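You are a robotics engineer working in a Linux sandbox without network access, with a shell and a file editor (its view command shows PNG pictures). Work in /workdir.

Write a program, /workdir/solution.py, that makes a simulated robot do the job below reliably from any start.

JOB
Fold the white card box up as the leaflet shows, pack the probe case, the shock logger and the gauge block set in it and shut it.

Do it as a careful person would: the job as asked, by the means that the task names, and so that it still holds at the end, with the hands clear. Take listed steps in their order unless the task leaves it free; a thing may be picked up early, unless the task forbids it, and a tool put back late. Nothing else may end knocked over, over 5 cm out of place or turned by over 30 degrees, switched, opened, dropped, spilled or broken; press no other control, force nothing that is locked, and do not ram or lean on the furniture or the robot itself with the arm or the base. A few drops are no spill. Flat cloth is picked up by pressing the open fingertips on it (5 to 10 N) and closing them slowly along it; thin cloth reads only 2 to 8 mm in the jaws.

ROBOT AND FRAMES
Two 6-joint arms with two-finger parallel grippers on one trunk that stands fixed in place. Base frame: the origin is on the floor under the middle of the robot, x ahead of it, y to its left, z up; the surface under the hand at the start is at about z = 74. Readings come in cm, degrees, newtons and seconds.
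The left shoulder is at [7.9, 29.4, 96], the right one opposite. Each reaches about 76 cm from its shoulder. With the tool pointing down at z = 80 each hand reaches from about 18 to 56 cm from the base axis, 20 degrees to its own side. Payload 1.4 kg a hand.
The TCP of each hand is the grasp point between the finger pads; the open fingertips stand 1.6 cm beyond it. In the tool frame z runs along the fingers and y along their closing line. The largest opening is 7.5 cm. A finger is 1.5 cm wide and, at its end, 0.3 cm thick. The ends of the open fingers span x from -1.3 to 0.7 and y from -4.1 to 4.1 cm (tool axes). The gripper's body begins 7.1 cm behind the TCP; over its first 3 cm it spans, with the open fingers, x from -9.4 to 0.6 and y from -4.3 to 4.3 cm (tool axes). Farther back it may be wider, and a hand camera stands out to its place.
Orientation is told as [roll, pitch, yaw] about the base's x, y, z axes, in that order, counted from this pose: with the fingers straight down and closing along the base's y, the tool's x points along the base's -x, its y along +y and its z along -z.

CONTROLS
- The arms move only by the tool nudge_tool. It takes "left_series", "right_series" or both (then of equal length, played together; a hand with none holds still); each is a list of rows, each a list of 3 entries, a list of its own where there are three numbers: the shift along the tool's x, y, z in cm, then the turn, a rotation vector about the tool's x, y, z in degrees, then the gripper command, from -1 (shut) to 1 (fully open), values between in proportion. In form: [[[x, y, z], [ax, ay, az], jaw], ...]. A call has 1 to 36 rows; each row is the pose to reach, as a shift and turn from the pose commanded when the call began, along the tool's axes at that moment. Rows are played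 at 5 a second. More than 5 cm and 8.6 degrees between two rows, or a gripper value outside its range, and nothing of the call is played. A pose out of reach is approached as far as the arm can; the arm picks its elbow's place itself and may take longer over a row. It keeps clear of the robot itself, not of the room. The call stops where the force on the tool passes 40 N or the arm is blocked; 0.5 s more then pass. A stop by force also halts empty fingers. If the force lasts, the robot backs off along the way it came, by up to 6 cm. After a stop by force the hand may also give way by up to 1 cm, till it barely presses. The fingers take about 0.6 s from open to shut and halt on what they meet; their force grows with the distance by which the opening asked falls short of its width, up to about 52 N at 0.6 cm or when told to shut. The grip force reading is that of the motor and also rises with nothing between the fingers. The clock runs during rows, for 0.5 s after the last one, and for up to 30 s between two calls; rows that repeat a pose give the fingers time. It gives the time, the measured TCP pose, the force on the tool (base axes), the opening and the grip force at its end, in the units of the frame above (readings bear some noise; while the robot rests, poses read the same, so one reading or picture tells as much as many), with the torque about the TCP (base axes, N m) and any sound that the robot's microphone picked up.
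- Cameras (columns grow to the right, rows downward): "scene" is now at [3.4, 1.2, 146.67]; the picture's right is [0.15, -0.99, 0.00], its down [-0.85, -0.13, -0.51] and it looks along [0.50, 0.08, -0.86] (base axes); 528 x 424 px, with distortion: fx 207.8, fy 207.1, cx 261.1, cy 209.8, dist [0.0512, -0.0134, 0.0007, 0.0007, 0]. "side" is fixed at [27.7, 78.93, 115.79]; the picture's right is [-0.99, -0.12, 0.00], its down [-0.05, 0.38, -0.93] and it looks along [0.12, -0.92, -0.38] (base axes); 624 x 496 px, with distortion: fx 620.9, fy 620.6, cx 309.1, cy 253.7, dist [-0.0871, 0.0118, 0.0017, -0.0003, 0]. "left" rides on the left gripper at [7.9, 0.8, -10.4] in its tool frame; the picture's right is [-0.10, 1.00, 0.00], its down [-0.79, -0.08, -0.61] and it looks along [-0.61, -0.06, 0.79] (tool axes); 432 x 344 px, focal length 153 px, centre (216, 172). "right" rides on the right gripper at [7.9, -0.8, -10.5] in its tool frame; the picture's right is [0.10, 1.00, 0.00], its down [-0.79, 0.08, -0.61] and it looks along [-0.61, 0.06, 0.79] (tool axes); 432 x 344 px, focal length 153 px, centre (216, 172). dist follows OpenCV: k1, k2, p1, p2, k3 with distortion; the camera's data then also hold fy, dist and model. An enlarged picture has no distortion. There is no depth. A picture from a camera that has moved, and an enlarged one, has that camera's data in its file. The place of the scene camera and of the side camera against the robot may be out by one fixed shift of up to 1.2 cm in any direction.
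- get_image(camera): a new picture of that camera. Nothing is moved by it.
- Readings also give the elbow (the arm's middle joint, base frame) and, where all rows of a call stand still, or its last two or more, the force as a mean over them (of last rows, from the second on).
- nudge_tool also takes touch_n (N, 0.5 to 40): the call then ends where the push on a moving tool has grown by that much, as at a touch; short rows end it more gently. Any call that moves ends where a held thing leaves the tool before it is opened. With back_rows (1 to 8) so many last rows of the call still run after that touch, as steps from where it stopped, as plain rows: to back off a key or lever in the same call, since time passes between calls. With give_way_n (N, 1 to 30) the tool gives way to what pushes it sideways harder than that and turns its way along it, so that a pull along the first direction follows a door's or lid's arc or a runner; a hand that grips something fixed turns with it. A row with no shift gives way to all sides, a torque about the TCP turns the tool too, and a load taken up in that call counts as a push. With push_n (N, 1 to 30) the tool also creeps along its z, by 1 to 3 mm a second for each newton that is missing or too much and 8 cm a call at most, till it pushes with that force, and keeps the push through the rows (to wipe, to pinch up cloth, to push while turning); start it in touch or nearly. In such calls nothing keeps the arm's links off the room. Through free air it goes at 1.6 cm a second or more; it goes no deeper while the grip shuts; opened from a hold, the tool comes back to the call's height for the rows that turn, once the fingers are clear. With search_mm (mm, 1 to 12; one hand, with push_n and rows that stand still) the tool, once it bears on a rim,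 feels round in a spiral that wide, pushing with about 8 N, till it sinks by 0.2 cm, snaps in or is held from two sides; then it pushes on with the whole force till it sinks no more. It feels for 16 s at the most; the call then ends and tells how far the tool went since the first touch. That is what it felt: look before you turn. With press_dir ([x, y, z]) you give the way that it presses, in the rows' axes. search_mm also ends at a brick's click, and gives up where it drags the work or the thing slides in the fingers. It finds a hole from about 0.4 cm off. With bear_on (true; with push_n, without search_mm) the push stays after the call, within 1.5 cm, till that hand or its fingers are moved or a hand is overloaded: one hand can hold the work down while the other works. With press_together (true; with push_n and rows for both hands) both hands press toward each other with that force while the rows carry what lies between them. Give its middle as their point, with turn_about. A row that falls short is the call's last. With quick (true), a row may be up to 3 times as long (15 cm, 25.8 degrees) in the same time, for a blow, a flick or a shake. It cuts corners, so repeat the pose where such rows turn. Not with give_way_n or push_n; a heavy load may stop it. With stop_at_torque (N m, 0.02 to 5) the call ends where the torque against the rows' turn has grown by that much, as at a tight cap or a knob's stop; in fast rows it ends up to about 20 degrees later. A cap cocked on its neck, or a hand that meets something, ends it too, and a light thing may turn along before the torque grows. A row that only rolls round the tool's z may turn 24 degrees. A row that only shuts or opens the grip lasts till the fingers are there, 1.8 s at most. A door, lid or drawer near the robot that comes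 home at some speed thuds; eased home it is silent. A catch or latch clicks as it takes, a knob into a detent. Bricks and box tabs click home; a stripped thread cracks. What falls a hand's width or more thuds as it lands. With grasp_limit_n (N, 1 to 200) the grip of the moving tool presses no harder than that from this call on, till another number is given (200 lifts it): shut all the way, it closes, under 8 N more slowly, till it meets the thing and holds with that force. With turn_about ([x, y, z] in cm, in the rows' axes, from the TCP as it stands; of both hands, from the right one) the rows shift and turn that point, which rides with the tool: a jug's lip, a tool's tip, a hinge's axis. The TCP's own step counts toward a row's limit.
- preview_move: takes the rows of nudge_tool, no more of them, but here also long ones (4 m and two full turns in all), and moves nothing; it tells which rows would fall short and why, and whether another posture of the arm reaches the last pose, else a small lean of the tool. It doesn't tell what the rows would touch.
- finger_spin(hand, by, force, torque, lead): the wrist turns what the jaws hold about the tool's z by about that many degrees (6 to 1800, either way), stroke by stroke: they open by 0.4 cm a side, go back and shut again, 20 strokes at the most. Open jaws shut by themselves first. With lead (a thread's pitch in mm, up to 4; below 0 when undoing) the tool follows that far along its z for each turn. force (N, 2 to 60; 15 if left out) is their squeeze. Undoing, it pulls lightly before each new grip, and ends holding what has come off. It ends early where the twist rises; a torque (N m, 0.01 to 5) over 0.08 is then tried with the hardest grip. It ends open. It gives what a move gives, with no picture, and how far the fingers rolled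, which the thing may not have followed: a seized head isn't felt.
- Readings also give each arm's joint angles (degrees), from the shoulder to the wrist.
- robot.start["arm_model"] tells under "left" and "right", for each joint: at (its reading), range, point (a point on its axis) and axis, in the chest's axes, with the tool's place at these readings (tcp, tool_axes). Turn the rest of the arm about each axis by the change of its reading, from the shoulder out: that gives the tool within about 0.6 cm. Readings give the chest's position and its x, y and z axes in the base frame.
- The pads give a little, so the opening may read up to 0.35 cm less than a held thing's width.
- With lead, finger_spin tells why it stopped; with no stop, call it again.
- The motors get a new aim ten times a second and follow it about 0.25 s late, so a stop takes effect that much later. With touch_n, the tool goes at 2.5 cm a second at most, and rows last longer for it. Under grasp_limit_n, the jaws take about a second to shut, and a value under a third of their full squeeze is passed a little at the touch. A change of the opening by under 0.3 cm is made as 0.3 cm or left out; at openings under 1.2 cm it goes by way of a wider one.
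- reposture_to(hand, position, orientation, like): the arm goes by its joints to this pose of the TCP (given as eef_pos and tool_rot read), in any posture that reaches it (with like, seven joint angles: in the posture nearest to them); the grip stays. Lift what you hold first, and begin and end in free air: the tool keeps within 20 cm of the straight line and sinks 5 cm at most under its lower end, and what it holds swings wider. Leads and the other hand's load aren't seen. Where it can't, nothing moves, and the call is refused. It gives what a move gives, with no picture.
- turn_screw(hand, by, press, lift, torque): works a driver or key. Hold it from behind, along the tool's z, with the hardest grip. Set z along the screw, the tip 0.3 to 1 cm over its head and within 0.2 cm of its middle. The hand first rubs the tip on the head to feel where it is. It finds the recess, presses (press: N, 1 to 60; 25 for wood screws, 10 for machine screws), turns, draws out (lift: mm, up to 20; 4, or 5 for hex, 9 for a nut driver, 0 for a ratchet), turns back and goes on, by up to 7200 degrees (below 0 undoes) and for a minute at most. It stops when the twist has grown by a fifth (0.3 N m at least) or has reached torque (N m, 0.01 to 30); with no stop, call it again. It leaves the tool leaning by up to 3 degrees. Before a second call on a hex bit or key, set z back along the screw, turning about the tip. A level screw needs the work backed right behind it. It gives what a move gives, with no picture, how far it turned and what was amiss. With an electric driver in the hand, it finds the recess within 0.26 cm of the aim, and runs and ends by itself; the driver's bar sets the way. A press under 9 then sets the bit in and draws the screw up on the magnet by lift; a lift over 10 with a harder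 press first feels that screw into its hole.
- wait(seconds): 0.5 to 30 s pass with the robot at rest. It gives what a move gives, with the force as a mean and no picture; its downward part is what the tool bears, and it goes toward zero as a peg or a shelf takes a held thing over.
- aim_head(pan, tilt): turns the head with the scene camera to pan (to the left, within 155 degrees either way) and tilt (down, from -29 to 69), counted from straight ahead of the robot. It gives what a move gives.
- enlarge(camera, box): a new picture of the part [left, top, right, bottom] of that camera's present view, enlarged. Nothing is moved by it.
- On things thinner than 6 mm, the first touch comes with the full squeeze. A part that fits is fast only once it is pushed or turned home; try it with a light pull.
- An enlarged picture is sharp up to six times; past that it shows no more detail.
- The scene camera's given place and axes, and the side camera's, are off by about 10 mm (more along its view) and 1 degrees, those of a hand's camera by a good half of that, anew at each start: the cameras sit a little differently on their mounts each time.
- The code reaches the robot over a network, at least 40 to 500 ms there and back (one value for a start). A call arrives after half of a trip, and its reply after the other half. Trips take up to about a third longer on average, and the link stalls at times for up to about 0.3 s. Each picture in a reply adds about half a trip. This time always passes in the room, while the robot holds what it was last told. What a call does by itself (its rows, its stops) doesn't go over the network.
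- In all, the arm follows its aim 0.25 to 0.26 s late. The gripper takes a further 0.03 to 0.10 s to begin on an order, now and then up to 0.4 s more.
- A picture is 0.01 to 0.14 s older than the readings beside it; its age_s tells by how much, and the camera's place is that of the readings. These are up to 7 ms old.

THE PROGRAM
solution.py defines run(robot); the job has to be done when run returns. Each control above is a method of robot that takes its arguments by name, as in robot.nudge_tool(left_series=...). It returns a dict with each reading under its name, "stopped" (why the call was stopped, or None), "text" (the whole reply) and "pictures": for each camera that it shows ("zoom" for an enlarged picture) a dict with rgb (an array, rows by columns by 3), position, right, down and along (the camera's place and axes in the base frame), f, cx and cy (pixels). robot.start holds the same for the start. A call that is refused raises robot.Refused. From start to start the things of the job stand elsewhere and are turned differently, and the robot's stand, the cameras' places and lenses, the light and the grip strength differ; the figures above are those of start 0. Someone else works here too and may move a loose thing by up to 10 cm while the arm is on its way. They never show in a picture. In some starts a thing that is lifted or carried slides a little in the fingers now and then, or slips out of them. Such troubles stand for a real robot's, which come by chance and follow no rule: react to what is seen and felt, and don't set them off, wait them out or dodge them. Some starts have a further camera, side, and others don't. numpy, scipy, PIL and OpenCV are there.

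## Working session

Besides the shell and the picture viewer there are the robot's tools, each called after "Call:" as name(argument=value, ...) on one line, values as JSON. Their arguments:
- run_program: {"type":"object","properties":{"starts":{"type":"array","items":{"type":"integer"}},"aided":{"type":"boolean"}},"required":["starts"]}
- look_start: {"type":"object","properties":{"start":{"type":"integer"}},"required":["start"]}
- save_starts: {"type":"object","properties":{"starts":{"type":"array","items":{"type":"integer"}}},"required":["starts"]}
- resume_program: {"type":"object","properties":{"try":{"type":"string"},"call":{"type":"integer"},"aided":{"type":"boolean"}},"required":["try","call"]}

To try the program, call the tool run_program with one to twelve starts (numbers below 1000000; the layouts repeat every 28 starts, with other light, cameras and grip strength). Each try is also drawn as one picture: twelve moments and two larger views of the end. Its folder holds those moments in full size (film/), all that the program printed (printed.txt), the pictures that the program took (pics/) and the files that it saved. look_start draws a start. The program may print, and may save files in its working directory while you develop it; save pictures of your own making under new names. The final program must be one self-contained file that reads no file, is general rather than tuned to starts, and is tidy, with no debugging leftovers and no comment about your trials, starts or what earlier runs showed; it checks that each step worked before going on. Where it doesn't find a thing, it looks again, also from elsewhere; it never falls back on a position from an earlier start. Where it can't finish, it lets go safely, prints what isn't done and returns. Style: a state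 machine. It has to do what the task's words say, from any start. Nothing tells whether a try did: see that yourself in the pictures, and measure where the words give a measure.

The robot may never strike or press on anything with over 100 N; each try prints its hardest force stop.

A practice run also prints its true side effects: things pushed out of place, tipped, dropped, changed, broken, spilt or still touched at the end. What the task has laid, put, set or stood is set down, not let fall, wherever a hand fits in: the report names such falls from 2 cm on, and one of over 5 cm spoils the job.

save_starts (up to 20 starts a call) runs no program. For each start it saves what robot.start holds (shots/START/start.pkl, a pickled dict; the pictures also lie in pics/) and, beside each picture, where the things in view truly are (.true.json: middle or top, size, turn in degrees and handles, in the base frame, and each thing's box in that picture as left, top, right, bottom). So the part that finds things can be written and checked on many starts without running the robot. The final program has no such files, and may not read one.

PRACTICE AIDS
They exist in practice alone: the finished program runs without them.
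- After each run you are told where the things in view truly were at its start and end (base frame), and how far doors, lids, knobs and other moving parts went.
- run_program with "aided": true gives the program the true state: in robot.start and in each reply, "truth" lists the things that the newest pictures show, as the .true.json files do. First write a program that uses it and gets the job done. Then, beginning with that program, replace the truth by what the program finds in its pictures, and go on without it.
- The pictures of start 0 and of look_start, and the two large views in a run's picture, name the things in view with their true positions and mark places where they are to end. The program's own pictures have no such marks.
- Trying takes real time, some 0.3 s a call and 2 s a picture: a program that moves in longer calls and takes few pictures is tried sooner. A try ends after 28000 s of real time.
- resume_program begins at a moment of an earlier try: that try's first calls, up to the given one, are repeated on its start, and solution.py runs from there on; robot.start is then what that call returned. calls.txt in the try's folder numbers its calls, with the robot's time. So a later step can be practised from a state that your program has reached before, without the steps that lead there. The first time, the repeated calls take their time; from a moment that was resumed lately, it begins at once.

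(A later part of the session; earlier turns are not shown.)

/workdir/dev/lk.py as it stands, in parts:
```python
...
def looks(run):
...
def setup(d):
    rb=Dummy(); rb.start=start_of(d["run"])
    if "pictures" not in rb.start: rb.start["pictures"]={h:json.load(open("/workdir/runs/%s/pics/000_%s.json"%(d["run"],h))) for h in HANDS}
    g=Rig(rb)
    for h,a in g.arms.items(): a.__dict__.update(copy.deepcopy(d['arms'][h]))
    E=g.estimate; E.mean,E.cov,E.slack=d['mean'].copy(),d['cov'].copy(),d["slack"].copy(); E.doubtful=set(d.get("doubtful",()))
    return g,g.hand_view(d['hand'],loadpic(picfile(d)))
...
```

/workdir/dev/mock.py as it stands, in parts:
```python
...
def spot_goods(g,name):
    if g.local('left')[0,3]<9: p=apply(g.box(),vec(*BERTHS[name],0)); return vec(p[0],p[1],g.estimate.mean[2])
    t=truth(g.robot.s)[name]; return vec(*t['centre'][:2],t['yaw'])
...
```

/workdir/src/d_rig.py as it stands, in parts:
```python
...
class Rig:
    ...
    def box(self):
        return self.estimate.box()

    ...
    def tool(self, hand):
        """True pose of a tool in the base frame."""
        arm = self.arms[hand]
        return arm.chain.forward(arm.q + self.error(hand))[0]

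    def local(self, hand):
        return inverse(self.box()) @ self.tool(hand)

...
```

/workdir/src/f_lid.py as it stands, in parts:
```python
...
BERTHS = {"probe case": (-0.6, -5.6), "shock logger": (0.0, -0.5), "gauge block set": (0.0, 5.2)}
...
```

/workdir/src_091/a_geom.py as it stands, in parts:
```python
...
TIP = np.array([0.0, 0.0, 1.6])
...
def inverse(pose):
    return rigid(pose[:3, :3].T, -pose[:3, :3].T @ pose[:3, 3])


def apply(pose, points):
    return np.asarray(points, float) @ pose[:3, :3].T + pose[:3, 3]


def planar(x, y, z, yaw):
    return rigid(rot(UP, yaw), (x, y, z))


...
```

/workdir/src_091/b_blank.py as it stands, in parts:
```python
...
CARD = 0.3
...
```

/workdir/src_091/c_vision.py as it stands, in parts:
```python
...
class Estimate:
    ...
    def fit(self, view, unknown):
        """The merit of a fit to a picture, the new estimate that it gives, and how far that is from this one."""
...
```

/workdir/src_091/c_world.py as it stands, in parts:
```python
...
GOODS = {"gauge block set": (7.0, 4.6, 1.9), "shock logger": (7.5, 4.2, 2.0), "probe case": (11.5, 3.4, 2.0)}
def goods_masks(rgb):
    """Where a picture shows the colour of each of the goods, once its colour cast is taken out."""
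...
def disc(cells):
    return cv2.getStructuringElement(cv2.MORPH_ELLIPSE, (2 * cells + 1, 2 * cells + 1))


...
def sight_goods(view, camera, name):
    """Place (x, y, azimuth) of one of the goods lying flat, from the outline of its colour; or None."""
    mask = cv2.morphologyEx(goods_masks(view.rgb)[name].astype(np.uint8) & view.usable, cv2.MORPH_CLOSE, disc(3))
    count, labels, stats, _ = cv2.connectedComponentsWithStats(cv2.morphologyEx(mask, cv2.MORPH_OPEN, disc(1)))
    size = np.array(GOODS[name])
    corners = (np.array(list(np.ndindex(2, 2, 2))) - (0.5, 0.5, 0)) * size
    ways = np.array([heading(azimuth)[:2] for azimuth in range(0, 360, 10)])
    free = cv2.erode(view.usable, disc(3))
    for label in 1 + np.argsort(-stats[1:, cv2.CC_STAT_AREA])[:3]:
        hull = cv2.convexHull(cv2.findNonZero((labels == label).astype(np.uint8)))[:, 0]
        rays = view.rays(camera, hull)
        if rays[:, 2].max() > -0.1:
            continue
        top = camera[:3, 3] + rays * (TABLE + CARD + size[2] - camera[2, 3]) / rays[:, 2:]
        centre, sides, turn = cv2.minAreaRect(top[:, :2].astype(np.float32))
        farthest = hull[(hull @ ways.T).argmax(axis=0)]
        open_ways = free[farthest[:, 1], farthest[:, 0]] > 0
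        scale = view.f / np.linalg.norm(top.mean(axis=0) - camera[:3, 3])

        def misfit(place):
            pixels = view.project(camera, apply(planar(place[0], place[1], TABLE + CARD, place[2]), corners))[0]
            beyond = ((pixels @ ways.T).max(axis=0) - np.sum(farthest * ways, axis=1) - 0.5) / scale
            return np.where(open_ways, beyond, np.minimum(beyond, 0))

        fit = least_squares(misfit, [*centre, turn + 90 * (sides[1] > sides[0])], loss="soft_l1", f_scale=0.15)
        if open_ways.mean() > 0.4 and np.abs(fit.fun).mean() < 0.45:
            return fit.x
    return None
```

```bash
cd /workdir && cat dev/x.py dev/build.sh /tmp/e.py dev/mock.py dev/lk.py dev/tr.sh dev/lg.sh dev/lp.sh; ls runs | tail -8; ls runs/092_start39 | head -30
```

```text
# ---- experiment helpers
import pickle, base64, zlib
np.set_printoptions(precision=2,suppress=True,linewidth=200)
LOG=open('log.txt','w')
def say(*a): print(*a,file=LOG); LOG.flush()
SHORT={'right side':'side+','left side':'side-','right front ear':'front ear+','left front ear':'front ear-','right back ear':'back ear+','left back ear':'back ear-','front wall':'front','wall top':'top','inner wall':'inner','back wall':'back','lid':'lid','lid flap':'flap','right lid wing':'wing+','left lid wing':'wing-'}
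ABB={'side+':'s+','side-':'s-','front ear+':'fe+','front ear-':'fe-','back ear+':'be+','back ear-':'be-','front':'F','top':'T','inner':'I','back':'B','lid':'L','flap':'fl','wing+':'w+','wing-':'w-'}
class Spy:
    def __init__(s,robot): s.rb=robot; s.start=robot.start; s.Refused=robot.Refused; s.T={}; s.t=0; s.n=0; s.fresh=set(); s.see(robot.start); s.pics={}
    def see(s,r):
        if r.get('truth'): s.fresh=set()
        for t in r.get('truth') or []:
            n=t['name'].replace('white card box ',''); s.T[SHORT.get(n,n)]=t; s.fresh.add(SHORT.get(n,n))
        s.t=r.get('t',s.t)
    def __getattr__(s,n):
        def f(**k):
            r=getattr(s.rb,n)(**k); s.n+=1; s.see(r); s.pics.update(r.get('pictures') or {})
            m=[l for l in r.get('text','').split('\n') if not l.startswith(('t:','left_','right_','chest','head pan','taken','stops so far','left joints allow','right joints allow','truth')) and 'times; it has' not in l and 'as much as was asked' not in l and l.strip()]
            if m and (n!='preview_move' or 'hand would' in m[0] or s.n<0): say('   >> #%d'%s.n,' / '.join(m)[:200])
            return r
        return f
def ang(g,names=None):
    T=g.robot.T; A=g.estimate.angles(); x,y,yaw=g.estimate.mean[:3]
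    if 'white card box' not in T: return 'box %.1f %.1f y%d | '%(x,y,yaw)+' '.join('%s=%d'%(ABB[n],round(A[n])) for n in (names or HINGES) if abs(A[n])>1.5)
    b=T['white card box']
    return 'box %.1f %.1f y%d t%d (%+.1f %+.1f %+d)| '%(*b['centre'][:2],b['yaw']%360-90,b['tilt'],x-b['centre'][0],y-b['centre'][1],round(wrap(yaw-b['yaw']+90)))+' '.join('%s=%d%s%s'%(ABB[n],round(T[n]['now']),'' if n in g.robot.fresh else '?','(%d)'%round(A[n]) if abs(A[n]-T[n]['now'])>3 else '') for n in (names or HINGES) if n in T and (abs(T[n]['now'])>2.5 or abs(A[n])>3))

import copy,time,traceback
CHEAT=False; STOP=None; PICS=True; JOB=[None]; DUMP=open('looks.pkl','wb'); T0=time.time()
def tbox(g):
    b=g.robot.T.get('white card box')
    return planar(*b['centre'][:2],74,b['yaw']-90) if b else g.box()
def hand(g,h):
    a=g.arms[h]; L=inverse(tbox(g))@g.tool(h); return '%s %s %s w%.1f g%.0f F%s'%(h[0],*(np.round(apply(L,vec(0,k*a.opening/2,1.6)),1) for k in (1,-1)),a.opening,a.grip,np.round(a.force@g.box()[:3,:3]).astype(int))
def armstate(g): return {h:{k:copy.deepcopy(v) for k,v in a.__dict__.items() if k!='chain'} for h,a in g.arms.items()}
_picture=Rig.picture
def picture(g,h):
    v=_picture(g,h); E=g.estimate
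    pickle.dump(dict(n=g.robot.n,hand=h,arms=armstate(g),mean=E.mean.copy(),cov=E.cov.copy(),slack=E.slack.copy(),doubtful=set(E.doubtful),unknown=getattr(g,'unk','goods'),T=dict(g.robot.T),fresh=set(g.robot.fresh),
        by=[f.name for f in traceback.extract_stack()[-7:-1] if f.name not in ('glance','look','_look')]),DUMP); DUMP.flush()
    return v
Rig.picture=picture
_glance=Rig.glance
def glance(g,h,unknown=None):
    g.unk=unknown; n=g.robot.n; r=_glance(g,h,unknown); g.unk='goods'; say('%d #%d look %s m%.2f'%(g.robot.t,g.robot.n,h[0],r)+' twice'*(g.robot.n>n+1),ang(g))
    return cheat(g,r)
_tell=Rig.tell
def tell(g,h,names,shapes):
    g.unk=(names,shapes); _tell(g,h,names,shapes); g.unk='goods'; say('   told',ang(g)); cheat(g,0)
Rig.tell=tell
def cheat(g,r):
    if CHEAT:
        for n in HINGES:
            if n in g.robot.fresh and abs(g.angle(n)-g.robot.T[n]['now'])>2: g.estimate.expect(n,g.robot.T[n]['now'],1.0)
    return r
Rig.glance=glance
_sight_goods=sight_goods
def sight_goods(view,camera,name):
    r=_sight_goods(view,camera,name); t=JOB[0].rig.robot.T.get(name)
    if t: say('   goods',name,t['centre'],t['yaw'],t['tilt'],'err',None if r is None else (np.round(r[:2]-t['centre'][:2],1),round((r[2]-t['yaw']+90)%180-90)))
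    return r
class Stop(Exception): pass
def save(job,tag):
    g=job.rig; P=copy.copy(g.plan)
    if P is not None:
        P.view=copy.copy(P.view); P.view.rgb=P.view.rgb.astype(np.uint8); P.view.light=P.view.tone=P.rgb=P.wood=P.pale=None; P.view=P.view.__dict__; P.maps={k:m.astype(np.float16) for k,m in P.maps.items()}; P=P.__dict__
    d=dict(arms=armstate(g),E=g.estimate.__dict__,start=g.robot.start0,n=g.robot.n,T=g.robot.T,plan=P,clicks=g.clicks,job={k:v for k,v in job.__dict__.items() if k!='rig'},state=tag)
    open('ck_%s.b64'%tag,'wb').write(base64.b64encode(zlib.compress(pickle.dumps(d)))); say('== checkpoint',tag,'call',g.robot.n,'t',int(g.robot.t),'real',int(time.time()-T0))
def DBG(text,picture=True):
    job=JOB[0]; g=job.rig
    if not picture and hasattr(Job,text):
        if text not in job.__dict__.setdefault('seen_states',[]): job.seen_states.append(text); save(job,text)
        else: say('== again',text)
        if text==STOP: raise Stop()
        return
    if picture and PICS:
        g.robot.get_image(camera='scene')
        say('%d #%d %s:'%(g.robot.t,g.robot.n,text),*(hand(g,h) for h in HANDS if apply(g.local(h),TIP)[2]<20),ang(g).split('|')[1])
    else: say('%d #%d %s'%(g.robot.t,g.robot.n,text))
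def begin(robot):
    rb=Spy(robot)
    if not CK:
        rb.start0={k:v for k,v in robot.start.items() if k not in('pictures','truth','text')}; rb.start0['pictures']={h:{k:v for k,v in robot.start['pictures'][h].items() if k!='rgb'} for h in HANDS}; JOB[0]=Job(rb); return JOB[0]
    d=pickle.loads(zlib.decompress(base64.b64decode(CK))); rb.start=rb.start0=d['start']; job=JOB[0]=Job(rb); g=job.rig; rb.n=d['n']; rb.T=d['T']; g.clicks=d['clicks']
    for h,a in g.arms.items(): a.__dict__.update(d['arms'][h])
    g.estimate.__dict__.update(d['E']); job.__dict__.update(d['job']); job.seen_states=[]; job.packed=list(job.packed)
    if d['plan']:
        g.plan=Plan.__new__(Plan); g.plan.__dict__.update(d['plan']); v=View.__new__(View); v.__dict__.update(g.plan.view); v.rgb=v.rgb.astype(np.float32); g.plan.view=v
    job.find_blank=getattr(job,d['state']); return job
def run(robot):
    job=begin(robot)
    try: job.run()
    except Stop: pass
    except Exception: say(traceback.format_exc()); print(traceback.format_exc()[-400:])
    say('real',int(time.time()-T0),'t',int(job.rig.robot.t))
#!/bin/bash
# usage: build.sh [run_dir_prefix tag]
cd /workdir
cat src/[a-x]_*.py dev/x.py /tmp/e.py > solution.py
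if [ -n "$1" ]; then R=$(ls -d runs/$1* | head -1); echo "CK='$(cat $R/ck_$2.b64)'" >> solution.py; echo $R $(grep "== checkpoint $2 " $R/log.txt); else echo "CK=None" >> solution.py; fi
python3 -m py_compile solution.py
CHEAT=False; STOP=None; Job.TRIES=3; PICS=True
_watch_front=watch_front
def watch_front(rig,shapes):
    _watch_front(rig,shapes)
    for P in (across_front((16,10.5),30,20),across_front((14,12.5),25,0,along=-2),leaning(vec(13,0,12.5),0,15,0),across_front((12.5,11.5),10,20)):
        try: rig.travel('left',P,OPEN,0); rig.unk='extra'; rig.picture('left'); rig.unk='goods'
        except Trouble as t: say('extra',t)
"""dry run of the whole state machine on an ideal robot; vision mocked. usage: mock.py starts..."""
exec(open('/workdir/dev/plan.py').read().split("AFTER=")[0])
import traceback
class Mock:
    class Refused(Exception): pass
    def __init__(m,s):
        m.s=s; m.start=pickle.load(open('/workdir/shots/%d/start.pkl'%s,'rb')); m.arms={h:Arm(h,m.start) for h in HANDS}; m.t=0; m.n=0; m.notes=[]; m.rig=None; m.state=''
    def reply(m,text=''):
        r=dict(text=text,stopped=None)
        for h,a in m.arms.items():
            r[h+'_eef_pos']=a.pose[:3,3]; r[h+'_tool_rot']=Rotation.from_matrix(a.pose[:3,:3]@TOOL_DOWN).as_euler('xyz',degrees=True)
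            r[h+'_joint angles']=np.insert(a.q,2,0); r[h+'_gripper_width']=max(a.opening,m.floor(h)); r[h+'_finger_force']=0; r[h+'_wrist_force']=-m.rig.arms[h].load if m.rig else np.zeros(3)
        return r
    def floor(m,h): return 4.0 if m.state=='pack' and h=='left' else 0.85
    def note(m,k,v):
        k=m.state+':'+k; d=dict(m.notes); d[k]=max(d.get(k,0),v); m.notes=list(d.items())
    def nudge_tool(m,**k):
        m.n+=1; text=''
        for h,a in m.arms.items():
            P0=a.pose; last=P0
            for sh,rv,j in k.get(h+'_series',[]):
                P=P0@rigid(Rotation.from_rotvec(rv,degrees=True).as_matrix(),sh); d,an=gap(last,P); assert d<5 and an<8.6,(d,an); last=P
                a.q,miss=a.chain.solve(P,a.q); a.pose=a.chain.forward(a.q)[0]; a.opening=(j+1)*3.75
                if miss>0.6: m.note(h[0]+' short',miss); text+=h+' hand out of reach'; break
                if m.rig.plan is not None:
                    pts=hand_points(P,a.opening); c=tall_clearance(m.rig.plan,pts).min()
                    if c<0: m.note(h[0]+' tall',-c)
                    c=stand_clearance(pts).min()
                    if c<0 and pts[np.argmin(stand_clearance(pts)),1]**2<45**2: m.note(h[0]+' stand',-c)
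        m.t+=0.9+0.2*max(len(v) for n,v in k.items() if n.endswith('series'))
        if m.state=='roll_inner_wall': text+='\nheard: click'
        return m.reply(text)
    def preview_move(m,**k): return dict(text='ok')
    def wait(m,seconds): m.t+=seconds+0.4; return m.reply()
    def aim_head(m,**k): return m.reply()
RES={'side':(25,65,88),'wing':(25,65,92),'top':(24,),'flap':(25,69),'front ear':(90,),'back ear':(90,),'back':(10,)}
def glance(g,h,unknown=None):
    for n in list(unknown or {})[:1]:
        g.estimate.expect(n,next((a for a in RES[n.rstrip('+-')] if a>g.angle(n)+1),g.angle(n)),1)
    return 1
def tell(g,h,names,shapes):
    for n,a in zip(names,shapes[0]): g.estimate.expect(n,a,1)
Rig.glance=glance; Rig.tell=tell; Rig.calibrate=lambda g,h:setattr(g.arms[h],"calibrated",True)
def overview(g): g.park(*HANDS); return View(loadpic(survey_file(g.robot.s)))
Rig.overview=overview
_slide=slide
def slide(g,goal,sides):
    _slide(g,goal,sides); g.estimate.mean[:3]=goal; g.robot.log.append('%s(%d %d %d)'%(LASTP[0],*goal))
def spot_goods(g,name):
    if g.local('left')[0,3]<9: p=apply(g.box(),vec(*BERTHS[name],0)); return vec(p[0],p[1],g.estimate.mean[2])
    t=truth(g.robot.s)[name]; return vec(*t['centre'][:2],t['yaw'])
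Job.search=lambda j,name:(lambda t:vec(*t['centre'][:2],t['yaw']))(truth(j.rig.robot.s)[name])
LASTP=['']; CUR=[None]
def DBG(t,p=True):
    m=CUR[0]
    if hasattr(Job,t): m.state=t
    if t.startswith('place'): LASTP[0]=t.split(':')[0][6:]
    if t.startswith('TROUBLE'): m.log.append(m.state+' '+t+(traceback.format_exc()[-500:] if 'the ' not in t else ''))
if __name__=='__main__':
    for s in map(int,sys.argv[1:]):
        m=CUR[0]=Mock(s); m.log=[]; job=Job(m); m.rig=job.rig; Job.TRIES=1; t0=time.time()
        job.run(); print(s,'t%d'%m.t,' '.join(m.log),'|',' '.join('%s %.1f'%kv for kv in m.notes),'%.0fs'%(time.time()-t0),flush=True)
"""offline replay of looks"""
import glob,pickle,zlib,base64,json,time,copy,os
exec(open('/workdir/dev/sv.py').read().split("if __name__")[0])
for f in sorted(glob.glob('/workdir/src/[d-x]_*.py')): exec(open(f).read())
def DBG(*a): pass
class Dummy: pass
def looks(run):
    out=[]; f=open('/workdir/runs/%s/looks.pkl'%run,'rb')
    while True:
        try: out.append(pickle.load(f))
        except EOFError: break
    for h in ('left','right'):
        fs=sorted(glob.glob('/workdir/runs/%s/pics/*_%s.png'%(run,h)),key=lambda f:int(os.path.basename(f).split('_')[0]))[1:]
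        own=[d for d in out if d['hand']==h]
        if len(fs)!=len(own): print('count differs',run,h,len(fs),len(own))
        for d,f in zip(own,fs): d['file']=f[:-4]
    for d in out: d['run']=run
    return out
_start={}
def start_of(run):
    if run not in _start:
        f=sorted(glob.glob('/workdir/runs/%s/ck_*.b64'%run))[0]
        import io
        class U(pickle.Unpickler):
            def find_class(s,m,n):
                try: return super().find_class(m,n)
                except Exception: return object
        _start[run]=U(io.BytesIO(zlib.decompress(base64.b64decode(open(f).read())))).load()['start']
    return _start[run]
def picfile(d):
    return d.get('file')
def setup(d):
    rb=Dummy(); rb.start=start_of(d["run"])
    if "pictures" not in rb.start: rb.start["pictures"]={h:json.load(open("/workdir/runs/%s/pics/000_%s.json"%(d["run"],h))) for h in HANDS}
    g=Rig(rb)
    for h,a in g.arms.items(): a.__dict__.update(copy.deepcopy(d['arms'][h]))
    E=g.estimate; E.mean,E.cov,E.slack=d['mean'].copy(),d['cov'].copy(),d["slack"].copy(); E.doubtful=set(d.get("doubtful",()))
    return g,g.hand_view(d['hand'],loadpic(picfile(d)))
def true_angles(d,E):
    return {n:d['T'][n]['now'] if n in d['T'] else E.angles()[n] for n in HINGES}
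def overlay(view,edges,scale=2):
    im=cv2.resize(view.rgb[...,::-1].astype(np.uint8),None,fx=scale,fy=scale,interpolation=cv2.INTER_CUBIC)
    for p,a in zip(edges.pixels,edges.agreement()):
        cv2.circle(im,tuple(((p+0.5)*scale).astype(int).tolist()),1,(0,200,0) if a>0.35 else (0,0,255),-1)
    return im
def truefit(d):
    g,v=setup(d); E=g.estimate
    for n,a in true_angles(d,E).items(): E.expect(n,a,0.5)
    E.loosen(Estimate.ERROR[d['hand']],Estimate.JOINT_ERROR*0.2)
    m=E.search(v,E.mean,E.widened(1)); m,c,ed=E.refine(v,m,E.mean,E.widened(3))
    return g,v,m,ed
#!/bin/bash
# usage: tr.sh run_prefix : troubles, stops and final state of all starts of a run
for d in /workdir/runs/$1*; do echo "--- $(basename $d)"; grep "TROUBLE\|>>\|again\|tell\|Traceback\|Error\| end:\|^real\|look . m0.[0-5]" $d/log.txt | grep -v "held thing left\|heard: click, click$" | sed 's/; the commanded.*//; s/ l \[.*\] \( \)/ /; s/ r \[.*\] \( \)/ /; s/(the readings.*//; s/approached as far as the arm can//' | sed -E 's/ (s[+-]|fe[+-]|be[+-]|F|T|I)=[-0-9]+\??( |$)/ /g; s/ (s[+-]|fe[+-]|be[+-]|F|T|I)=[-0-9]+\??( |$)/ /g' | cut -c1-${2:-170}; done
#!/bin/bash
# usage: lg.sh run_dir [from_pattern] ; compact log: no look lines except poor ones
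awk -v pat="$2" 'pat==""||$0~pat{on=1} on' /workdir/runs/$1/log.txt | python3 -c "
import sys,re
last=''
for l in sys.stdin:
    l=l.rstrip()
    l=re.sub(r'; the commanded pose is now the measured one','',l); l=re.sub(r'array\(\[ *([-\d.]+) *, *([-\d.]+) *,[^]]*\]\)',r'(\1 \2)',l)
    m=re.search(r'look . m([\d.]+)',l)
    if m and float(m.group(1))>${3:-0.5}: continue
    l=re.sub(r' (s[+-]|fe[+-]|be[+-])=-?\d+\??(?![\d(?])','',l) if '${4:-1}'=='1' else l
    print(l[:200])
"
#!/bin/bash
# usage: lp.sh run from : log for pack/shut
awk -v pat="$2" '$0~pat{on=1} on' /workdir/runs/$1/log.txt | grep -v " lag \|goods.*err (array(\[ *-\?[0-9.]*, *-\?[12][0-9]\.\|^==.*checkp" | sed -E 's/; the commanded.*//; s/ (s[+-]|fe[+-]|be[+-]|F|T|I)=[-0-9?()]+//g; s/array//; s/ t0 / /; s/  +/ /g' | cut -c1-${3:-200}
091_start32
091_start36
091_start47
091_start52
092_start34
092_start36
092_start39
092_start52
calls.txt
ck_find_blank.b64
ck_fold_back_ears.b64
ck_fold_front_ears.b64
ck_fold_sides.b64
ck_fold_wings_and_flap.b64
ck_pack.b64
ck_raise_back_wall.b64
ck_raise_front_wall.b64
ck_roll_inner_wall.b64
ck_shut.b64
ck_start_inner_wall.b64
film
film.png
log.txt
looks.pkl
pics
printed.txt
solution.py
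```

```bash
cd /workdir && for s in 36 34 39; do echo "=== $s"; dev/lp.sh 092_start$s "checkpoint shut" 230 | head -40; done
```

```text
=== 36
1277 #626 look l m0.80 box 41.5 -11.0 y87 (+0.7 +0.5 +1)| B=41? L=7(-2) fl=74 w+=96 w-=94
1286 #629 ajar: l [8. 0.2 5.4] [6.3 0.3 7.4] w2.7 g0 F[4 1 6] r [ 1. 1.4 11.6] [ 1. 1.4 11.6] w0.0 g40 F[-8 6 9] B=90(44) L=56(-2) fl=72 w+=96 w-=94
1290 #632 flap in: l [7.8 0.2 5.5] [6.3 0.2 6.3] w1.8 g0 F[2 3 4] r [2.4 1.4 8.6] [2.4 1.4 8.6] w0.0 g40 F[-10 3 12] B=90(44) L=74(-2) fl=121(75) w+=96 w-=94
1296 #635 lid down: l [13.6 1. 7.1] [11.5 1. 9.2] w3.0 g0 F[-1 -1 -1] r [2.7 1.9 5. ] [2.7 1.9 5. ] w0.0 g40 F[0 0 3] B=89(44) L=93(-2) fl=87(75) w+=96 w-=94?
1314 #644 tell [0.89 0.9 0.43 0.43 0.34]: l [13.3 1.1 8.9] [ 6.9 1. 12.7] w7.5 g0 F[0 1 0] B=88?(44) L=93(-2) fl=87(75) w+=96 w-=94
 told box 42.5 -10.6 y88 (+0.5 +0.5 +0)| B=88? L=93 fl=87 w+=96 w-=94
1314 #645 end: l [13.5 1.2 8.9] [ 7. 1.1 12.6] w7.5 g0 F[0 1 0] B=88? L=93 fl=87 w+=96 w-=94
real 3340 t 1333
=== 34
1250 #568 look l m0.82 box 41.5 -11.6 y91 (+0.5 +0.0 +0)| B=43? L=6 fl=63 w+=96 w-=99
1258 #571 ajar: l [ 8.1 -2. 5.2] [ 6.3 -1.9 7.2] w2.7 g0 F[5 1 7] r [ 1.4 1.1 11. ] [ 1.4 1.1 11. ] w0.0 g46 F[-7 4 6] B=43? L=58(7) fl=62 w+=96 w-=99
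1262 #574 flap in: l [8.8 0. 3.4] [6.9 0.1 4.3] w2.1 g0 F[1 0 0] r [2.5 1.1 8.1] [2.5 1.1 8.1] w0.0 g46 F[-2 -1 4] B=90(41) L=75(7) fl=104(64) w+=96 w-=99
1268 #577 lid down: l [11.9 -0.7 7. ] [ 9.8 -0.5 9.2] w3.0 g0 F[-1 -1 0] r [1.5 1.2 5.9] [1.5 1.2 5.9] w0.0 g46 F[-2 1 7] B=90(41) L=86(7) fl=38(64) w+=96 w-=99?
1288 #586 tell [0.47 0.48 0.63 0.58 0.42]: l [11.6 -0.6 9. ] [ 5.2 -0.1 12.8] w7.5 g0 F[0 0 0] B=52?(41) L=51(7) fl=52(64) w+=96 w-=99?
 told box 41.6 -10.1 y96 (+0.6 -0.3 -1)| B=52? L=51 fl=52(73) w+=96 w-=99?
1288 #587 end: l [11.5 -0.8 9.2] [ 5.1 -0.2 13. ] w7.5 g0 F[0 0 0] B=52? L=51 fl=52(73) w+=96 w-=99?
1288 #588 TROUBLE the lid stands open: l [11.5 -0.8 9.2] [ 5.1 -0.2 13. ] w7.5 g0 F[0 0 0] B=52? L=51 fl=52(73) w+=96 w-=99?
1315 #592 survey [ 41.2 -10. 95. ] 0.49
1320 #594 look l m0.74 box 41.6 -10.1 y96 (+0.7 -0.3 +0)| B=52? L=51 fl=52(73) w+=96 w-=99?
== again shut
1320 #594 place lid: [ 42.3 -10.4 95.5] 12.9 -> [ 40. -14. 90.] 3.0
1335 #600 look r m0.39 twice box 44.5 -9.2 y98 (-2.2 -1.2 -2)| B=51 L=50 fl=55(73) w+=96 w-=99?
1335 #601 TROUBLE the box is not where it was: r [-0.1 13.8 9. ] [-0.3 9.3 8.9] w4.5 g0 F[0 0 1] B=51 L=50 fl=55(73) w+=96 w-=99?
1342 #605 survey [41.6 14.4 86. ] 0.42
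1351 #610 look l m0.47 twice box 44.6 -9.2 y99 (-1.9 +23.5 -9)| B=51? L=50? fl=55(73) w+=96? w-=99
1360 #615 look l m0.45 twice box 44.6 -9.2 y99 (-2.1 +23.6 -9)| B=51? L=50? fl=55(73) w+=96 w-=99
1369 #619 look l m0.42 twice box 44.6 -9.2 y99 (-2.7 +24.0 -8)| B=51? L=50? fl=55(73) w+=96 w-=99?
1376 #623 survey [41.6 14.4 89. ] 0.43
1385 #628 look l m0.52 twice box 44.6 -9.2 y99 (-2.7 +23.4 -8)| B=51? L=50? fl=55(73) w+=96? w-=99
1394 #632 look l m0.29 twice box 44.6 -9.2 y99 (-2.7 +23.4 -8)| B=51? L=50? fl=55(73) w+=96 w-=99
1403 #636 look l m0.42 twice box 44.6 -9.2 y99 (-2.8 +23.5 -8)| B=51? L=50? fl=55(73) w+=96 w-=99?
1410 #640 survey [ 36. 14. 158.] 0.38
real 3566 t 1410
=== 39
1329 #622 look l m0.67 box 40.5 -10.8 y90 (-0.7 -0.4 -1)| B=43? L=6(-2) fl=71 w+=94 w-=94
1338 #625 ajar: l [6.9 0.5 5.4] [5.2 0.6 7.4] w2.7 g0 F[3 1 6] r [ 0.4 2.3 11.6] [ 0.4 2.3 11.6] w0.0 g41 F[-9 3 8] B=91(45) L=54(-2) fl=68(72) w+=94 w-=94
1343 #628 flap in: l [6.7 0.8 5.2] [5. 0.8 6.1] w1.9 g0 F[3 1 4] r [1.3 2.4 9.3] [1.3 2.4 9.3] w0.0 g42 F[-10 6 15] B=88(45) L=70(-2) fl=121(72) w+=94 w-=94
1348 #631 lid down: l [10.2 0.6 7. ] [8.1 0.8 9.1] w3.0 g0 F[ 0 -1 -1] r [0.3 2.4 6.2] [0.3 2.4 6.2] w0.0 g42 F[ 0 -1 4] B=90(45) L=85(-2) fl=46(72) w+=93 w-=94?
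1366 #640 tell [0.38 0.57 0.55 0.5 0.4 ]: l [10.3 0.4 8.9] [ 3.9 1.1 12.6] w7.5 g0 F[1 0 0] B=85?(45) L=58(-2) fl=102(72) w+=93 w-=94(97)
 told box 41.2 -8.0 y96 (-0.9 -0.7 -1)| B=85?(89) L=58(75) fl=102(93) w+=93 w-=94(97)
1366 #641 end: l [10.2 0.4 8.9] [ 3.8 1.1 12.7] w7.5 g0 F[1 0 0] B=85?(89) L=58(75) fl=102(93) w+=93 w-=94(97)
1366 #642 TROUBLE the lid stands open: l [10.2 0.4 8.9] [ 3.8 1.1 12.7] w7.5 g0 F[1 0 0] B=85?(89) L=58(75) fl=102(93) w+=93 w-=94(97)
1393 #646 survey [42.4 11.6 95. ] 0.72
1400 #651 look l m0.40 twice box 41.2 -8.0 y96 (+1.2 +19.6 -1)| B=85?(89) L=58?(75) fl=75(93) w+=93? w-=94(97)
1407 #655 look l m0.67 twice box 41.2 -8.0 y96 (+1.5 +20.9 +2)| B=85?(107) L=58?(62) fl=75(103) w+=93? w-=94(97)
== again shut
 >> #658 right hand out of reach, approached as far as the arm can: row 9 (row 9: the arm would meet the other arm; short by 0.7 cm and 1.0 degrees)
1419 #659 lid down: l [30.4 -4.7 16.1] [23.6 -1.8 15.8] w7.5 g0 F[ 1 1 -1] r [22.1 -1.6 6.5] [22.1 -1.6 6.5] w0.0 g46 F[0 1 0] B=85?(107) L=58?(62) fl=75?(103) w+=93? w-=94(97)
1439 #668 tell [0.59 0.61 0.42 0.44 0.35]: l [34. -2.2 8.9] [27.4 -2.5 12.6] w7.5 g0 F[ 0 -1 0] B=85?(107) L=48?(62) fl=59(103) w+=93 w-=94?(97)
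 told box 41.1 -8.1 y95 (+2.1 +22.1 +3)| B=85?(101) L=48?(80) fl=59(88) w+=93 w-=94?(97)
1439 #669 end: l [33.7 -2.7 9.3] [27.2 -2.9 13.1] w7.5 g0 F[ 0 -1 0] B=85?(101) L=48?(80) fl=59(88) w+=93 w-=94?(97)
real 3837 t 1464
```

```bash
cd /workdir && for d in runs/08[5-9]_* runs/09[01]_*; do grep -H "ajar:\|flap in:\|lid down:\| end:" $d/log.txt | sed -E 's/runs\///; s/\/log.txt:[0-9]+ #[0-9]+//; s/ (s[+-]|fe[+-]|be[+-]|F|T|I|w[+-])=[-0-9?()]+//g; s/  +/ /g' | cut -c1-200; done; echo; dev/lp.sh 092_start52 "checkpoint pack" 170 | head -50
```

```text
085_start0 ajar: l [8.8 9.2 2.4] [6. 9.2 5.2] w4.0 g0 F[-1 -1 0] r [ 1.2 11.9 10.1] [ 1.2 11.9 10.1] w0.0 g40 F[ 0 2 -1] B=31(86) L=8?(4) fl=103?(71)
085_start0 flap in: l [8.4 9. 3.1] [6.5 9. 5. ] w2.6 g0 F[1 1 1] r [ 2.2 12.3 6.3] [ 2.2 12.3 6.3] w0.0 g40 F[-1 0 1] B=32(86) L=8?(4) fl=103?(71)
085_start0 lid down: l [8.3 9.2 3.4] [6.8 9.2 5. ] w2.1 g0 F[1 0 0] r [ 2.3 12.8 4.3] [ 2.3 12.8 4.3] w0.0 g39 F[-1 0 0] B=32(86) L=8?(4) fl=103?(71)
086_start0 ajar: l [ 8.8 -0.1 2.7] [ 6.8 -0.1 4.7] w2.9 g0 F[1 0 0] r [ 1.7 1.2 10.4] [ 1.7 1.2 10.4] w0.0 g40 F[0 5 2] B=90(40) L=61(8) fl=70
086_start0 flap in: l [8.8 0.1 3.1] [7.1 0.1 3.9] w1.9 g0 F[2 3 0] r [2.5 1.3 7.4] [2.5 1.3 7.4] w0.0 g40 F[-2 0 5] B=90(40) L=77(8) fl=108(72)
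086_start0 lid down: l [13.1 -0.2 7.2] [10.9 -0.1 9.3] w3.0 g0 F[-1 -1 -1] r [2.2 1.7 4.9] [2.2 1.7 4.9] w0.0 g40 F[ 0 -1 2] B=88(40) L=94(8) fl=86(72)
086_start0 end: l [13. -0.2 9. ] [ 6.5 -0.1 12.8] w7.5 g0 F[3 4 0] B=88? L=94 fl=86
086_start12 ajar: l [8.4 1.5 3.6] [6.4 1.5 5.7] w2.9 g0 F[1 0 1] r [ 1.3 3.4 10.5] [ 1.3 3.4 10.5] w0.0 g40 F[-2 4 1] B=90(43) L=64(6) fl=69(73)
086_start12 flap in: l [8. 2. 3.7] [6.2 1.9 4.6] w2.0 g0 F[0 1 0] r [2.2 3.4 7.5] [2.2 3.4 7.5] w0.0 g40 F[0 1 2] B=90(43) L=80(6) fl=105(73)
086_start12 lid down: l [12.8 2.5 7.1] [10.7 2.4 9.2] w3.0 g0 F[-1 0 -1] r [2.1 3.7 5.3] [2.1 3.7 5.3] w0.0 g40 F[ 1 -1 2] B=88(43) L=93(6) fl=87(73)
086_start12 end: l [12.8 2.4 8.8] [ 6.3 2.3 12.5] w7.5 g0 F[2 3 0] B=88? L=93 fl=87
086_start16 ajar: l [8.5 0.7 2.5] [6.5 0.7 4.5] w2.8 g0 F[0 0 1] r [ 1.2 1.5 10.3] [ 1.2 1.5 10.3] w0.0 g39 F[-3 4 2] B=90(42) L=62(7) fl=72
086_start16 flap in: l [8.6 0.6 3.2] [6.9 0.6 4. ] w1.9 g0 F[1 1 0] r [2.2 1.5 7. ] [2.2 1.5 7. ] w0.0 g39 F[0 0 2] B=90(42) L=80(7) fl=108(73)
086_start16 lid down: l [13. 0.6 7. ] [10.9 0.6 9.1] w3.0 g0 F[0 0 0] r [2. 1.7 5. ] [2. 1.7 5. ] w0.0 g39 F[0 0 2] B=88(42) L=94(7) fl=86(73)
086_start16 end: l [12.9 0.7 8.8] [ 6.4 0.6 12.6] w7.5 g0 F[1 2 0] B=88? L=94(90) fl=86
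091_start32 ajar: l [ 8.5 -1.4 3.7] [ 6.6 -1.4 5.8] w2.8 g0 F[1 0 1] r [ 1.3 1. 10.6] [ 1.3 1. 10.6] w0.0 g44 F[-1 1 2] B=90(40) L=63(7) fl=63(67)
091_start32 flap in: l [ 8.3 -0.3 3.6] [ 6.6 -0.3 4.4] w1.9 g0 F[1 1 0] r [2.4 1. 7.4] [2.4 1. 7.4] w0.0 g43 F[-1 0 2] B=90(40) L=80(7) fl=106(67)
091_start32 lid down: l [12.8 -0. 7.3] [10.7 0. 9.4] w3.0 g0 F[ 0 0 -1] r [2.3 1.2 5.4] [2.3 1.2 5.4] w0.0 g44 F[0 0 2] B=88(40) L=93(7) fl=86(67)
091_start32 end: l [12.8 -0.1 9. ] [ 6.3 0. 12.7] w7.4 g0 F[1 1 0] B=88?(83) L=93(99) fl=86

 goods gauge block set [42.0, 22.3, 75.3] -75.0 0 err (([1.3, 0.5]), -2)
 goods shock logger [27.0, 18.8, 75.4] -73.0 0 err (([1.3, 0.6]), -1)
 goods probe case [34.5, 20.5, 75.4] -80.0 0 err (([1.3, 0.6]), -2)
 goods probe case [34.5, 20.5, 75.4] -80.0 0 err (([-0.5, -1.2]), -2)
 goods probe case [34.5, 20.5, 75.4] -80.0 0 err (([-0.6, -1.2]), -2)
1008 #450 look l m0.84 box 41.4 -10.5 y91 (-1.0 -1.0 -1)| B=43 L=6?(2) fl=64? w+=90? w-=90
1011 #452 put: l [-1.9 -6.2 1.1] [-1.8 -2.8 1.1] w3.3 g39 F[-5 -7 2] B=43 L=6?(2) fl=64? w+=90? w-=90
1014 #454 look l m0.95 box 41.9 -10.4 y90 (-1.1 -1.1 -2)| B=43 L=6?(2) fl=64? w+=90? w-=90
 goods probe case [47.2, -10.5, 75.3] -89.0 0 err None
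1014 #456 TROUBLE the probe case is not in its place: l [-1.7 -6.1 8.5] [-1.8 -2.1 8.5] w4.0 g0 F[-5 -7 0] B=43 L=6?(2) fl=64? w+=90? w-=90
1021 #460 survey [42.8 -9.2 92. ] 0.75
1026 #462 look l m0.87 box 41.9 -10.4 y90 (-0.9 -1.0 -2)| B=43 L=6?(3) fl=64? w+=90? w-=90?
== again pack
1026 #462 place lid: [ 41. -11.4 88.4] 2.3 -> [ 40. -11. 90.] 0.6
 goods gauge block set [42.0, 22.3, 75.3] -75.0 0 err (([1.3, 0.4]), -2)
 goods shock logger [27.0, 18.8, 75.4] -73.0 0 err (([1.3, 0.4]), -1)
 goods probe case [47.2, -10.5, 75.3] -89.0 0 err (([1.2, 0.5]), -1)
 goods probe case [47.2, -10.5, 75.3] -89.0 0 err (([-1. , -2.5]), -1)
 goods probe case [47.2, -10.5, 75.3] -89.0 0 err (([-0.4, -2.6]), -7)
1038 #472 TROUBLE the probe case is not in the grip: l [-3.2 -5.1 2.8] [-3.2 -5.1 2.8] w0.0 g0 F[1 1 5] B=42 L=6?(3) fl=64? w+=90? w-=90
1047 #477 survey [43.2 -9.6 92. ] 0.77
1052 #479 look l m0.87 box 42.2 -10.6 y90 (-1.0 -1.1 -2)| B=42? L=6?(3) fl=64? w+=90? w-=90?
== again pack
1052 #479 place lid: [ 41.2 -11.7 88.3] 2.3 -> [ 40. -11. 90.] 0.6
 goods gauge block set [42.0, 22.3, 75.3] -75.0 0 err (([1.2, 0.7]), -2)
 goods shock logger [27.0, 18.8, 75.4] -73.0 0 err (([1.3, 0.7]), -2)
 goods probe case [48.2, -11.3, 75.3] -89.0 0 err (([1.3, 0.8]), 1)
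 goods probe case [48.2, -11.3, 75.3] -89.0 0 err (([-1.4, -3. ]), 0)
 goods probe case [48.2, -11.3, 75.3] -89.0 0 err (([-1. , -2.7]), -2)
1071 #494 look l m0.90 box 43.9 -10.3 y87 (-0.8 -1.0 -1)| B=40 L=6?(3) fl=64? w+=90? w-=90
1074 #496 put: l [-1.6 -6.1 0.9] [-1.6 -2.8 0.9] w3.3 g39 F[-2 -4 0] B=40 L=6?(3) fl=64? w+=90? w-=90
1077 #498 look l m0.93 box 44.5 -10.0 y85 (-0.9 -1.2 -1)| B=40 L=6?(3) fl=64? w+=90? w-=90
 goods probe case [50.0, -9.2, 75.3] -95.0 0 err None
1077 #500 TROUBLE the probe case is not in its place: l [-1.7 -6.5 9.9] [-1.8 -2.5 9.9] w4.0 g0 F[2 4 1] B=40 L=6?(3) fl=64? w+=90? w-=90
1084 #504 survey [46. -8.8 86. ] 0.75
1090 #507 look l m0.89 box 44.5 -10.0 y85 (-0.7 -1.3 -1)| B=40? L=6? fl=63? w+=90? w-=90?
== again pack
real 2717 t 1094grep: runs/087_start8/log.txt: No such file or directory
grep: runs/088_start0/log.txt: No such file or directory
grep: runs/089_start0/log.txt: No such file or directory
grep: runs/090_start0/log.txt: No such file or directory
```

```bash
cd /workdir && export OMP_NUM_THREADS=1 OPENBLAS_NUM_THREADS=1 && cat > /tmp/t1.py <<'E'
exec(open('/workdir/dev/lk.py').read())
np.set_printoptions(precision=1,suppress=True,linewidth=200)
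ims=[]
for run in sorted(glob.glob('/workdir/runs/09[12]_*')+glob.glob('/workdir/runs/086_*')):
    run=os.path.basename(run)
    for d in looks(run):
        if d['by'][-1]!='spot_goods' or 'pick' in d['by'] or 'search' in d['by']: continue
        g,v=setup(d); box=g.box(); L=g.local('left')
        name=min(BERTHS,key=lambda n:abs(BERTHS[n][1]-L[1,3]))
        mask=cv2.morphologyEx(goods_masks(v.rgb)[name].astype(np.uint8)&v.usable,cv2.MORPH_OPEN,disc(1))
        px=np.argwhere(mask)[:,::-1]; cam=inverse(box)@v.camera
        rays=v.rays(cam,px); depth=(CARD+GOODS[name][2]-cam[2,3])/rays[:,2]
        pts=(cam[:3,3]+rays*depth[:,None])[:,:2]-BERTHS[name]
        area=depth**2/v.f**2/np.abs(rays[:,2])
        near=np.abs(pts+BERTHS[name]).max(axis=1)<11
        ins=np.all(np.abs(pts)<np.array(GOODS[name][:2])/2+(2.5,1.2),axis=1)
        b=d['T']['white card box']; t=d['T'][name]; tl=apply(inverse(planar(*b['centre'][:2],74,b['yaw']-90)),t['centre'])
        print(run,d['n'],name[:5],'true',tl[:2]-BERTHS[name],round((t['yaw']-b['yaw']+180)%180-90),'area in %.2f out %.2f'%(area[ins].sum()/np.prod(GOODS[name][:2]),area[near&~ins].sum()/np.prod(GOODS[name][:2])),np.percentile(pts[near],(1,99),axis=0).T.ravel() if near.any() else '')
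        if run in('092_start52','092_start36') and name.startswith('probe'):
            im=v.rgb[...,::-1].astype(np.uint8).copy(); e=mask-cv2.erode(mask,disc(1)); im[e>0]=(0,0,255); ims.append(im)
cv2.imwrite('/tmp/a.png',np.hstack(ims[:4]))
E
python3 /tmp/t1.py
```

```text
086_start0 405 probe true [34.6  5.4] 0 area in 0.00 out 0.00 
086_start0 434 gauge true [  0.8 -10. ] 1 area in 0.00 out 1.12 [ -2.3   5.2 -12.1  -7.1]
086_start0 446 shock true [0.6 5.6] 1 area in 0.01 out 0.88 [-2.9  5.3  3.3  7.5]
086_start12 418 probe true [37.2  0.2] 84 area in 0.00 out 0.00 
086_start12 432 gauge true [  0.5 -10. ] -1 area in 0.00 out 1.14 [ -2.5   5.  -12.1  -7.1]
086_start12 444 shock true [0.5 5.6] 0 area in 0.04 out 0.86 [-2.9  5.2  3.1  7.5]
086_start16 461 probe true [23.5 16.1] -4 area in 0.00 out 0.00 
086_start16 482 gauge true [  0.7 -10.3] 3 area in 0.00 out 1.07 [ -2.5   4.7 -12.3  -7.4]
086_start16 494 shock true [0.3 5.5] 1 area in 0.01 out 0.86 [-3.1  4.9  3.3  7.6]
091_start32 501 probe true [0.7 0.2] 0 area in 0.89 out 0.00 [-5.2  5.8 -1.3  1.9]
091_start32 519 shock true [0.6 0. ] 0 area in 0.82 out 0.00 [-3.1  5.1 -1.9  2.1]
091_start32 537 gauge true [ 0.6 -0.1] 0 area in 0.94 out 0.00 [-2.7  4.9 -2.2  2.1]
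091_start47 491 probe true [0.5 0.1] 5 area in 0.84 out 0.00 [-5.3  6.  -1.8  2.1]
091_start47 510 shock true [ 0.3 -0.2] 1 area in 0.83 out 0.00 [-3.1  5.1 -2.2  1.8]
091_start47 528 gauge true [12.3 -2.6] -11 area in 0.00 out 0.27 [ 9.  11.  -4.5  0.1]
092_start34 518 probe true [0.6 0.3] -1 area in 0.78 out 0.00 [-5.1  5.9 -1.2  2. ]
092_start34 540 shock true [-0.  -0.1] -1 area in 0.84 out 0.00 [-3.7  4.6 -2.1  2. ]
092_start34 561 gauge true [ 0.1 -0.3] 0 area in 0.95 out 0.00 [-3.2  4.4 -2.5  1.9]
092_start36 541 probe true [ 0.1 -0.1] 1 area in 0.78 out 0.00 [-5.3  5.8 -1.8  1.5]
092_start36 578 probe true [ 1.  -0.1] 0 area in 0.77 out 0.00 [-5.   6.5 -1.8  1.7]
092_start36 599 shock true [-0.5  0.3] -1 area in 0.82 out 0.00 [-3.9  4.1 -1.8  2.3]
092_start36 619 gauge true [ 0.2 -0.2] 0 area in 0.95 out 0.00 [-3.1  4.2 -2.4  1.9]
092_start39 575 probe true [0.9 0.4] 0 area in 0.64 out 0.00 [-4.8  6.6 -1.1  2. ]
092_start39 596 shock true [-0.2 -0.5] 2 area in 0.75 out 0.00 [-3.4  4.5 -2.5  1.6]
092_start39 617 gauge true [ 0.2 -0.3] 0 area in 0.88 out 0.00 [-2.9  4.3 -2.4  1.9]
092_start52 455 probe true [0.5 0.3] 1 area in 0.71 out 0.00 [-5.2  6.1 -1.3  2. ]
092_start52 499 probe true [1.9 0.2] 0 area in 0.67 out 0.00 [-3.7  6.3 -1.3  1.9]
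```

View /tmp/a.png

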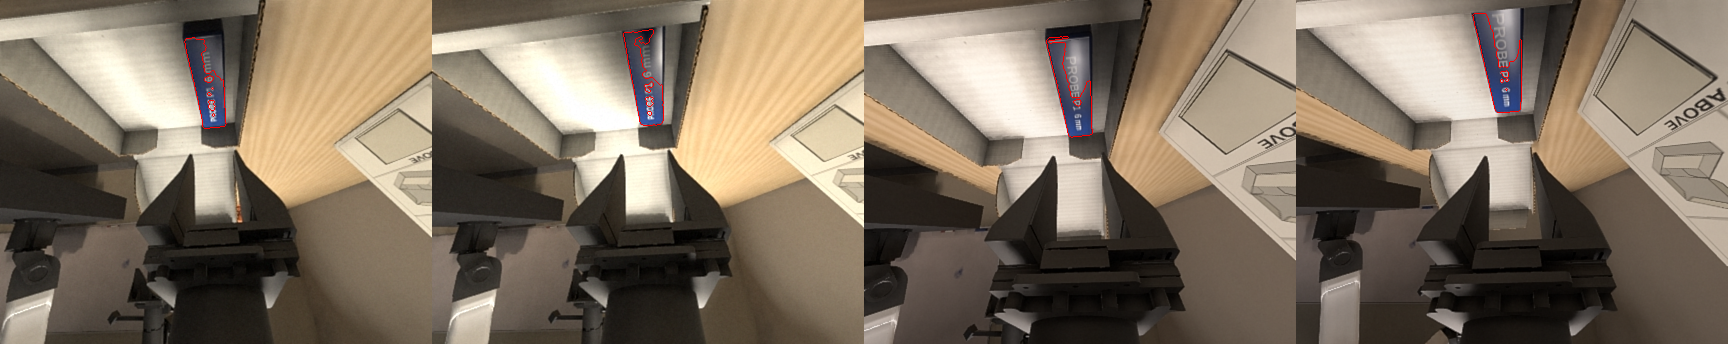

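```bash
cd /workdir && export OMP_NUM_THREADS=1 OPENBLAS_NUM_THREADS=1 && cat > /tmp/t1.py <<'E'
exec(open('/workdir/dev/lk.py').read())
np.set_printoptions(precision=1,suppress=True,linewidth=200)
src=open('/workdir/src/c_world.py').read(); src=src[src.index('def sight_goods'):]
exec(src.replace("        if open_ways.mean() > 0.4 and","        INFO.append((round(open_ways.mean(),2),round(np.abs(fit.fun).mean(),2),round(np.median(np.abs(fit.fun)),2),round(fit.fun.min(),2)))\n        if open_ways.mean() > 0.4 and"))
for run in sorted(glob.glob('/workdir/runs/09[12]_*')):
    run=os.path.basename(run); out=[]
    for d in looks(run):
        if d['by'][-1]!='spot_goods': continue
        g,v=setup(d); tip=apply(g.tool('left'),TIP)
        name=min(GOODS,key=lambda n:np.linalg.norm(tip[:2]-d['T'][n]['centre'][:2]))
        g.picture=lambda h:v; INFO=[]; r=spot_goods(g,name); t=d['T'][name]
        out.append('%s%s %s %s'%(name[0],'' if 'pick' in d['by'] else '*',None if r is None else (r[:2]-t['centre'][:2]-(g.estimate.mean[:2]-d['T']['white card box']['centre'][:2])),' '.join('%s'%(tuple(map(float,i)),) for i in INFO[:1])))
    print(run,'; '.join(o for o in out if o[0]=='p' or 'None' in o))
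E
python3 /tmp/t1.py
```

```text
091_start32 p [-0.6 -0.8] (1.0, 0.07, 0.07, -0.21); p [-0.6 -0.9] (1.0, 0.08, 0.07, -0.13); p* [-0.2 -0.7] (0.64, 0.12, 0.08, -0.08)
091_start36 
091_start47 p [-1.1 -0.6] (1.0, 0.1, 0.09, -0.18); p [-1.2 -0.8] (1.0, 0.11, 0.1, -0.15); p* [-0.3 -1.3] (1.0, 0.39, 0.38, -0.48)
091_start52 
092_start34 p [-0.4 -0.3] (1.0, 0.11, 0.11, -0.19); p [-0.4 -0.4] (1.0, 0.12, 0.11, -0.11); p [ 0.  -0.3] (0.56, 0.05, 0.02, -0.25); p [-0.  -0.3] (0.56, 0.04, 0.02, -0.16); p* [-0.2 -1.3] (0.78, 0.22, 0.15, -0.14)
092_start36 p [-0.2  0.1] (1.0, 0.23, 0.2, -0.2); p [-0.3 -0.2] (1.0, 0.21, 0.18, -0.22); p* None (1.0, 0.5, 0.51, -0.62); p [-0.3 -1. ] (0.64, 0.12, 0.09, -0.21); p [-0.3 -2.3] (1.0, 0.15, 0.14, -0.38); p [-0.4 -1.2] (1.0, 0.1, 0.09, -0.26); p [-0.1 -1.4] (0.86, 0.11, 0.1, -0.41); p* [-0.  -0.2] (0.5, 0.04, 0.0, -0.26)
092_start39 p [ 0.  -0.5] (1.0, 0.16, 0.17, -0.25); p [-0.1 -0.7] (1.0, 0.13, 0.13, -0.18); p* [-0.1 -0.8] (0.94, 0.18, 0.09, -0.08)
092_start52 p [ 0.5 -0.2] (1.0, 0.21, 0.2, -0.2); p [ 0.5 -0.3] (1.0, 0.19, 0.2, -0.25); p* None (1.0, 0.47, 0.48, -0.71); p [-0.1 -1.4] (1.0, 0.13, 0.09, -0.2); p [ 0.4 -1.6] (0.64, 0.18, 0.15, -0.83); p [-0.5 -1.9] (1.0, 0.17, 0.15, -0.3); p [ 0.  -1.6] (1.0, 0.16, 0.15, -0.32); p* None (0.67, 0.56, 0.49, -0.46)
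```

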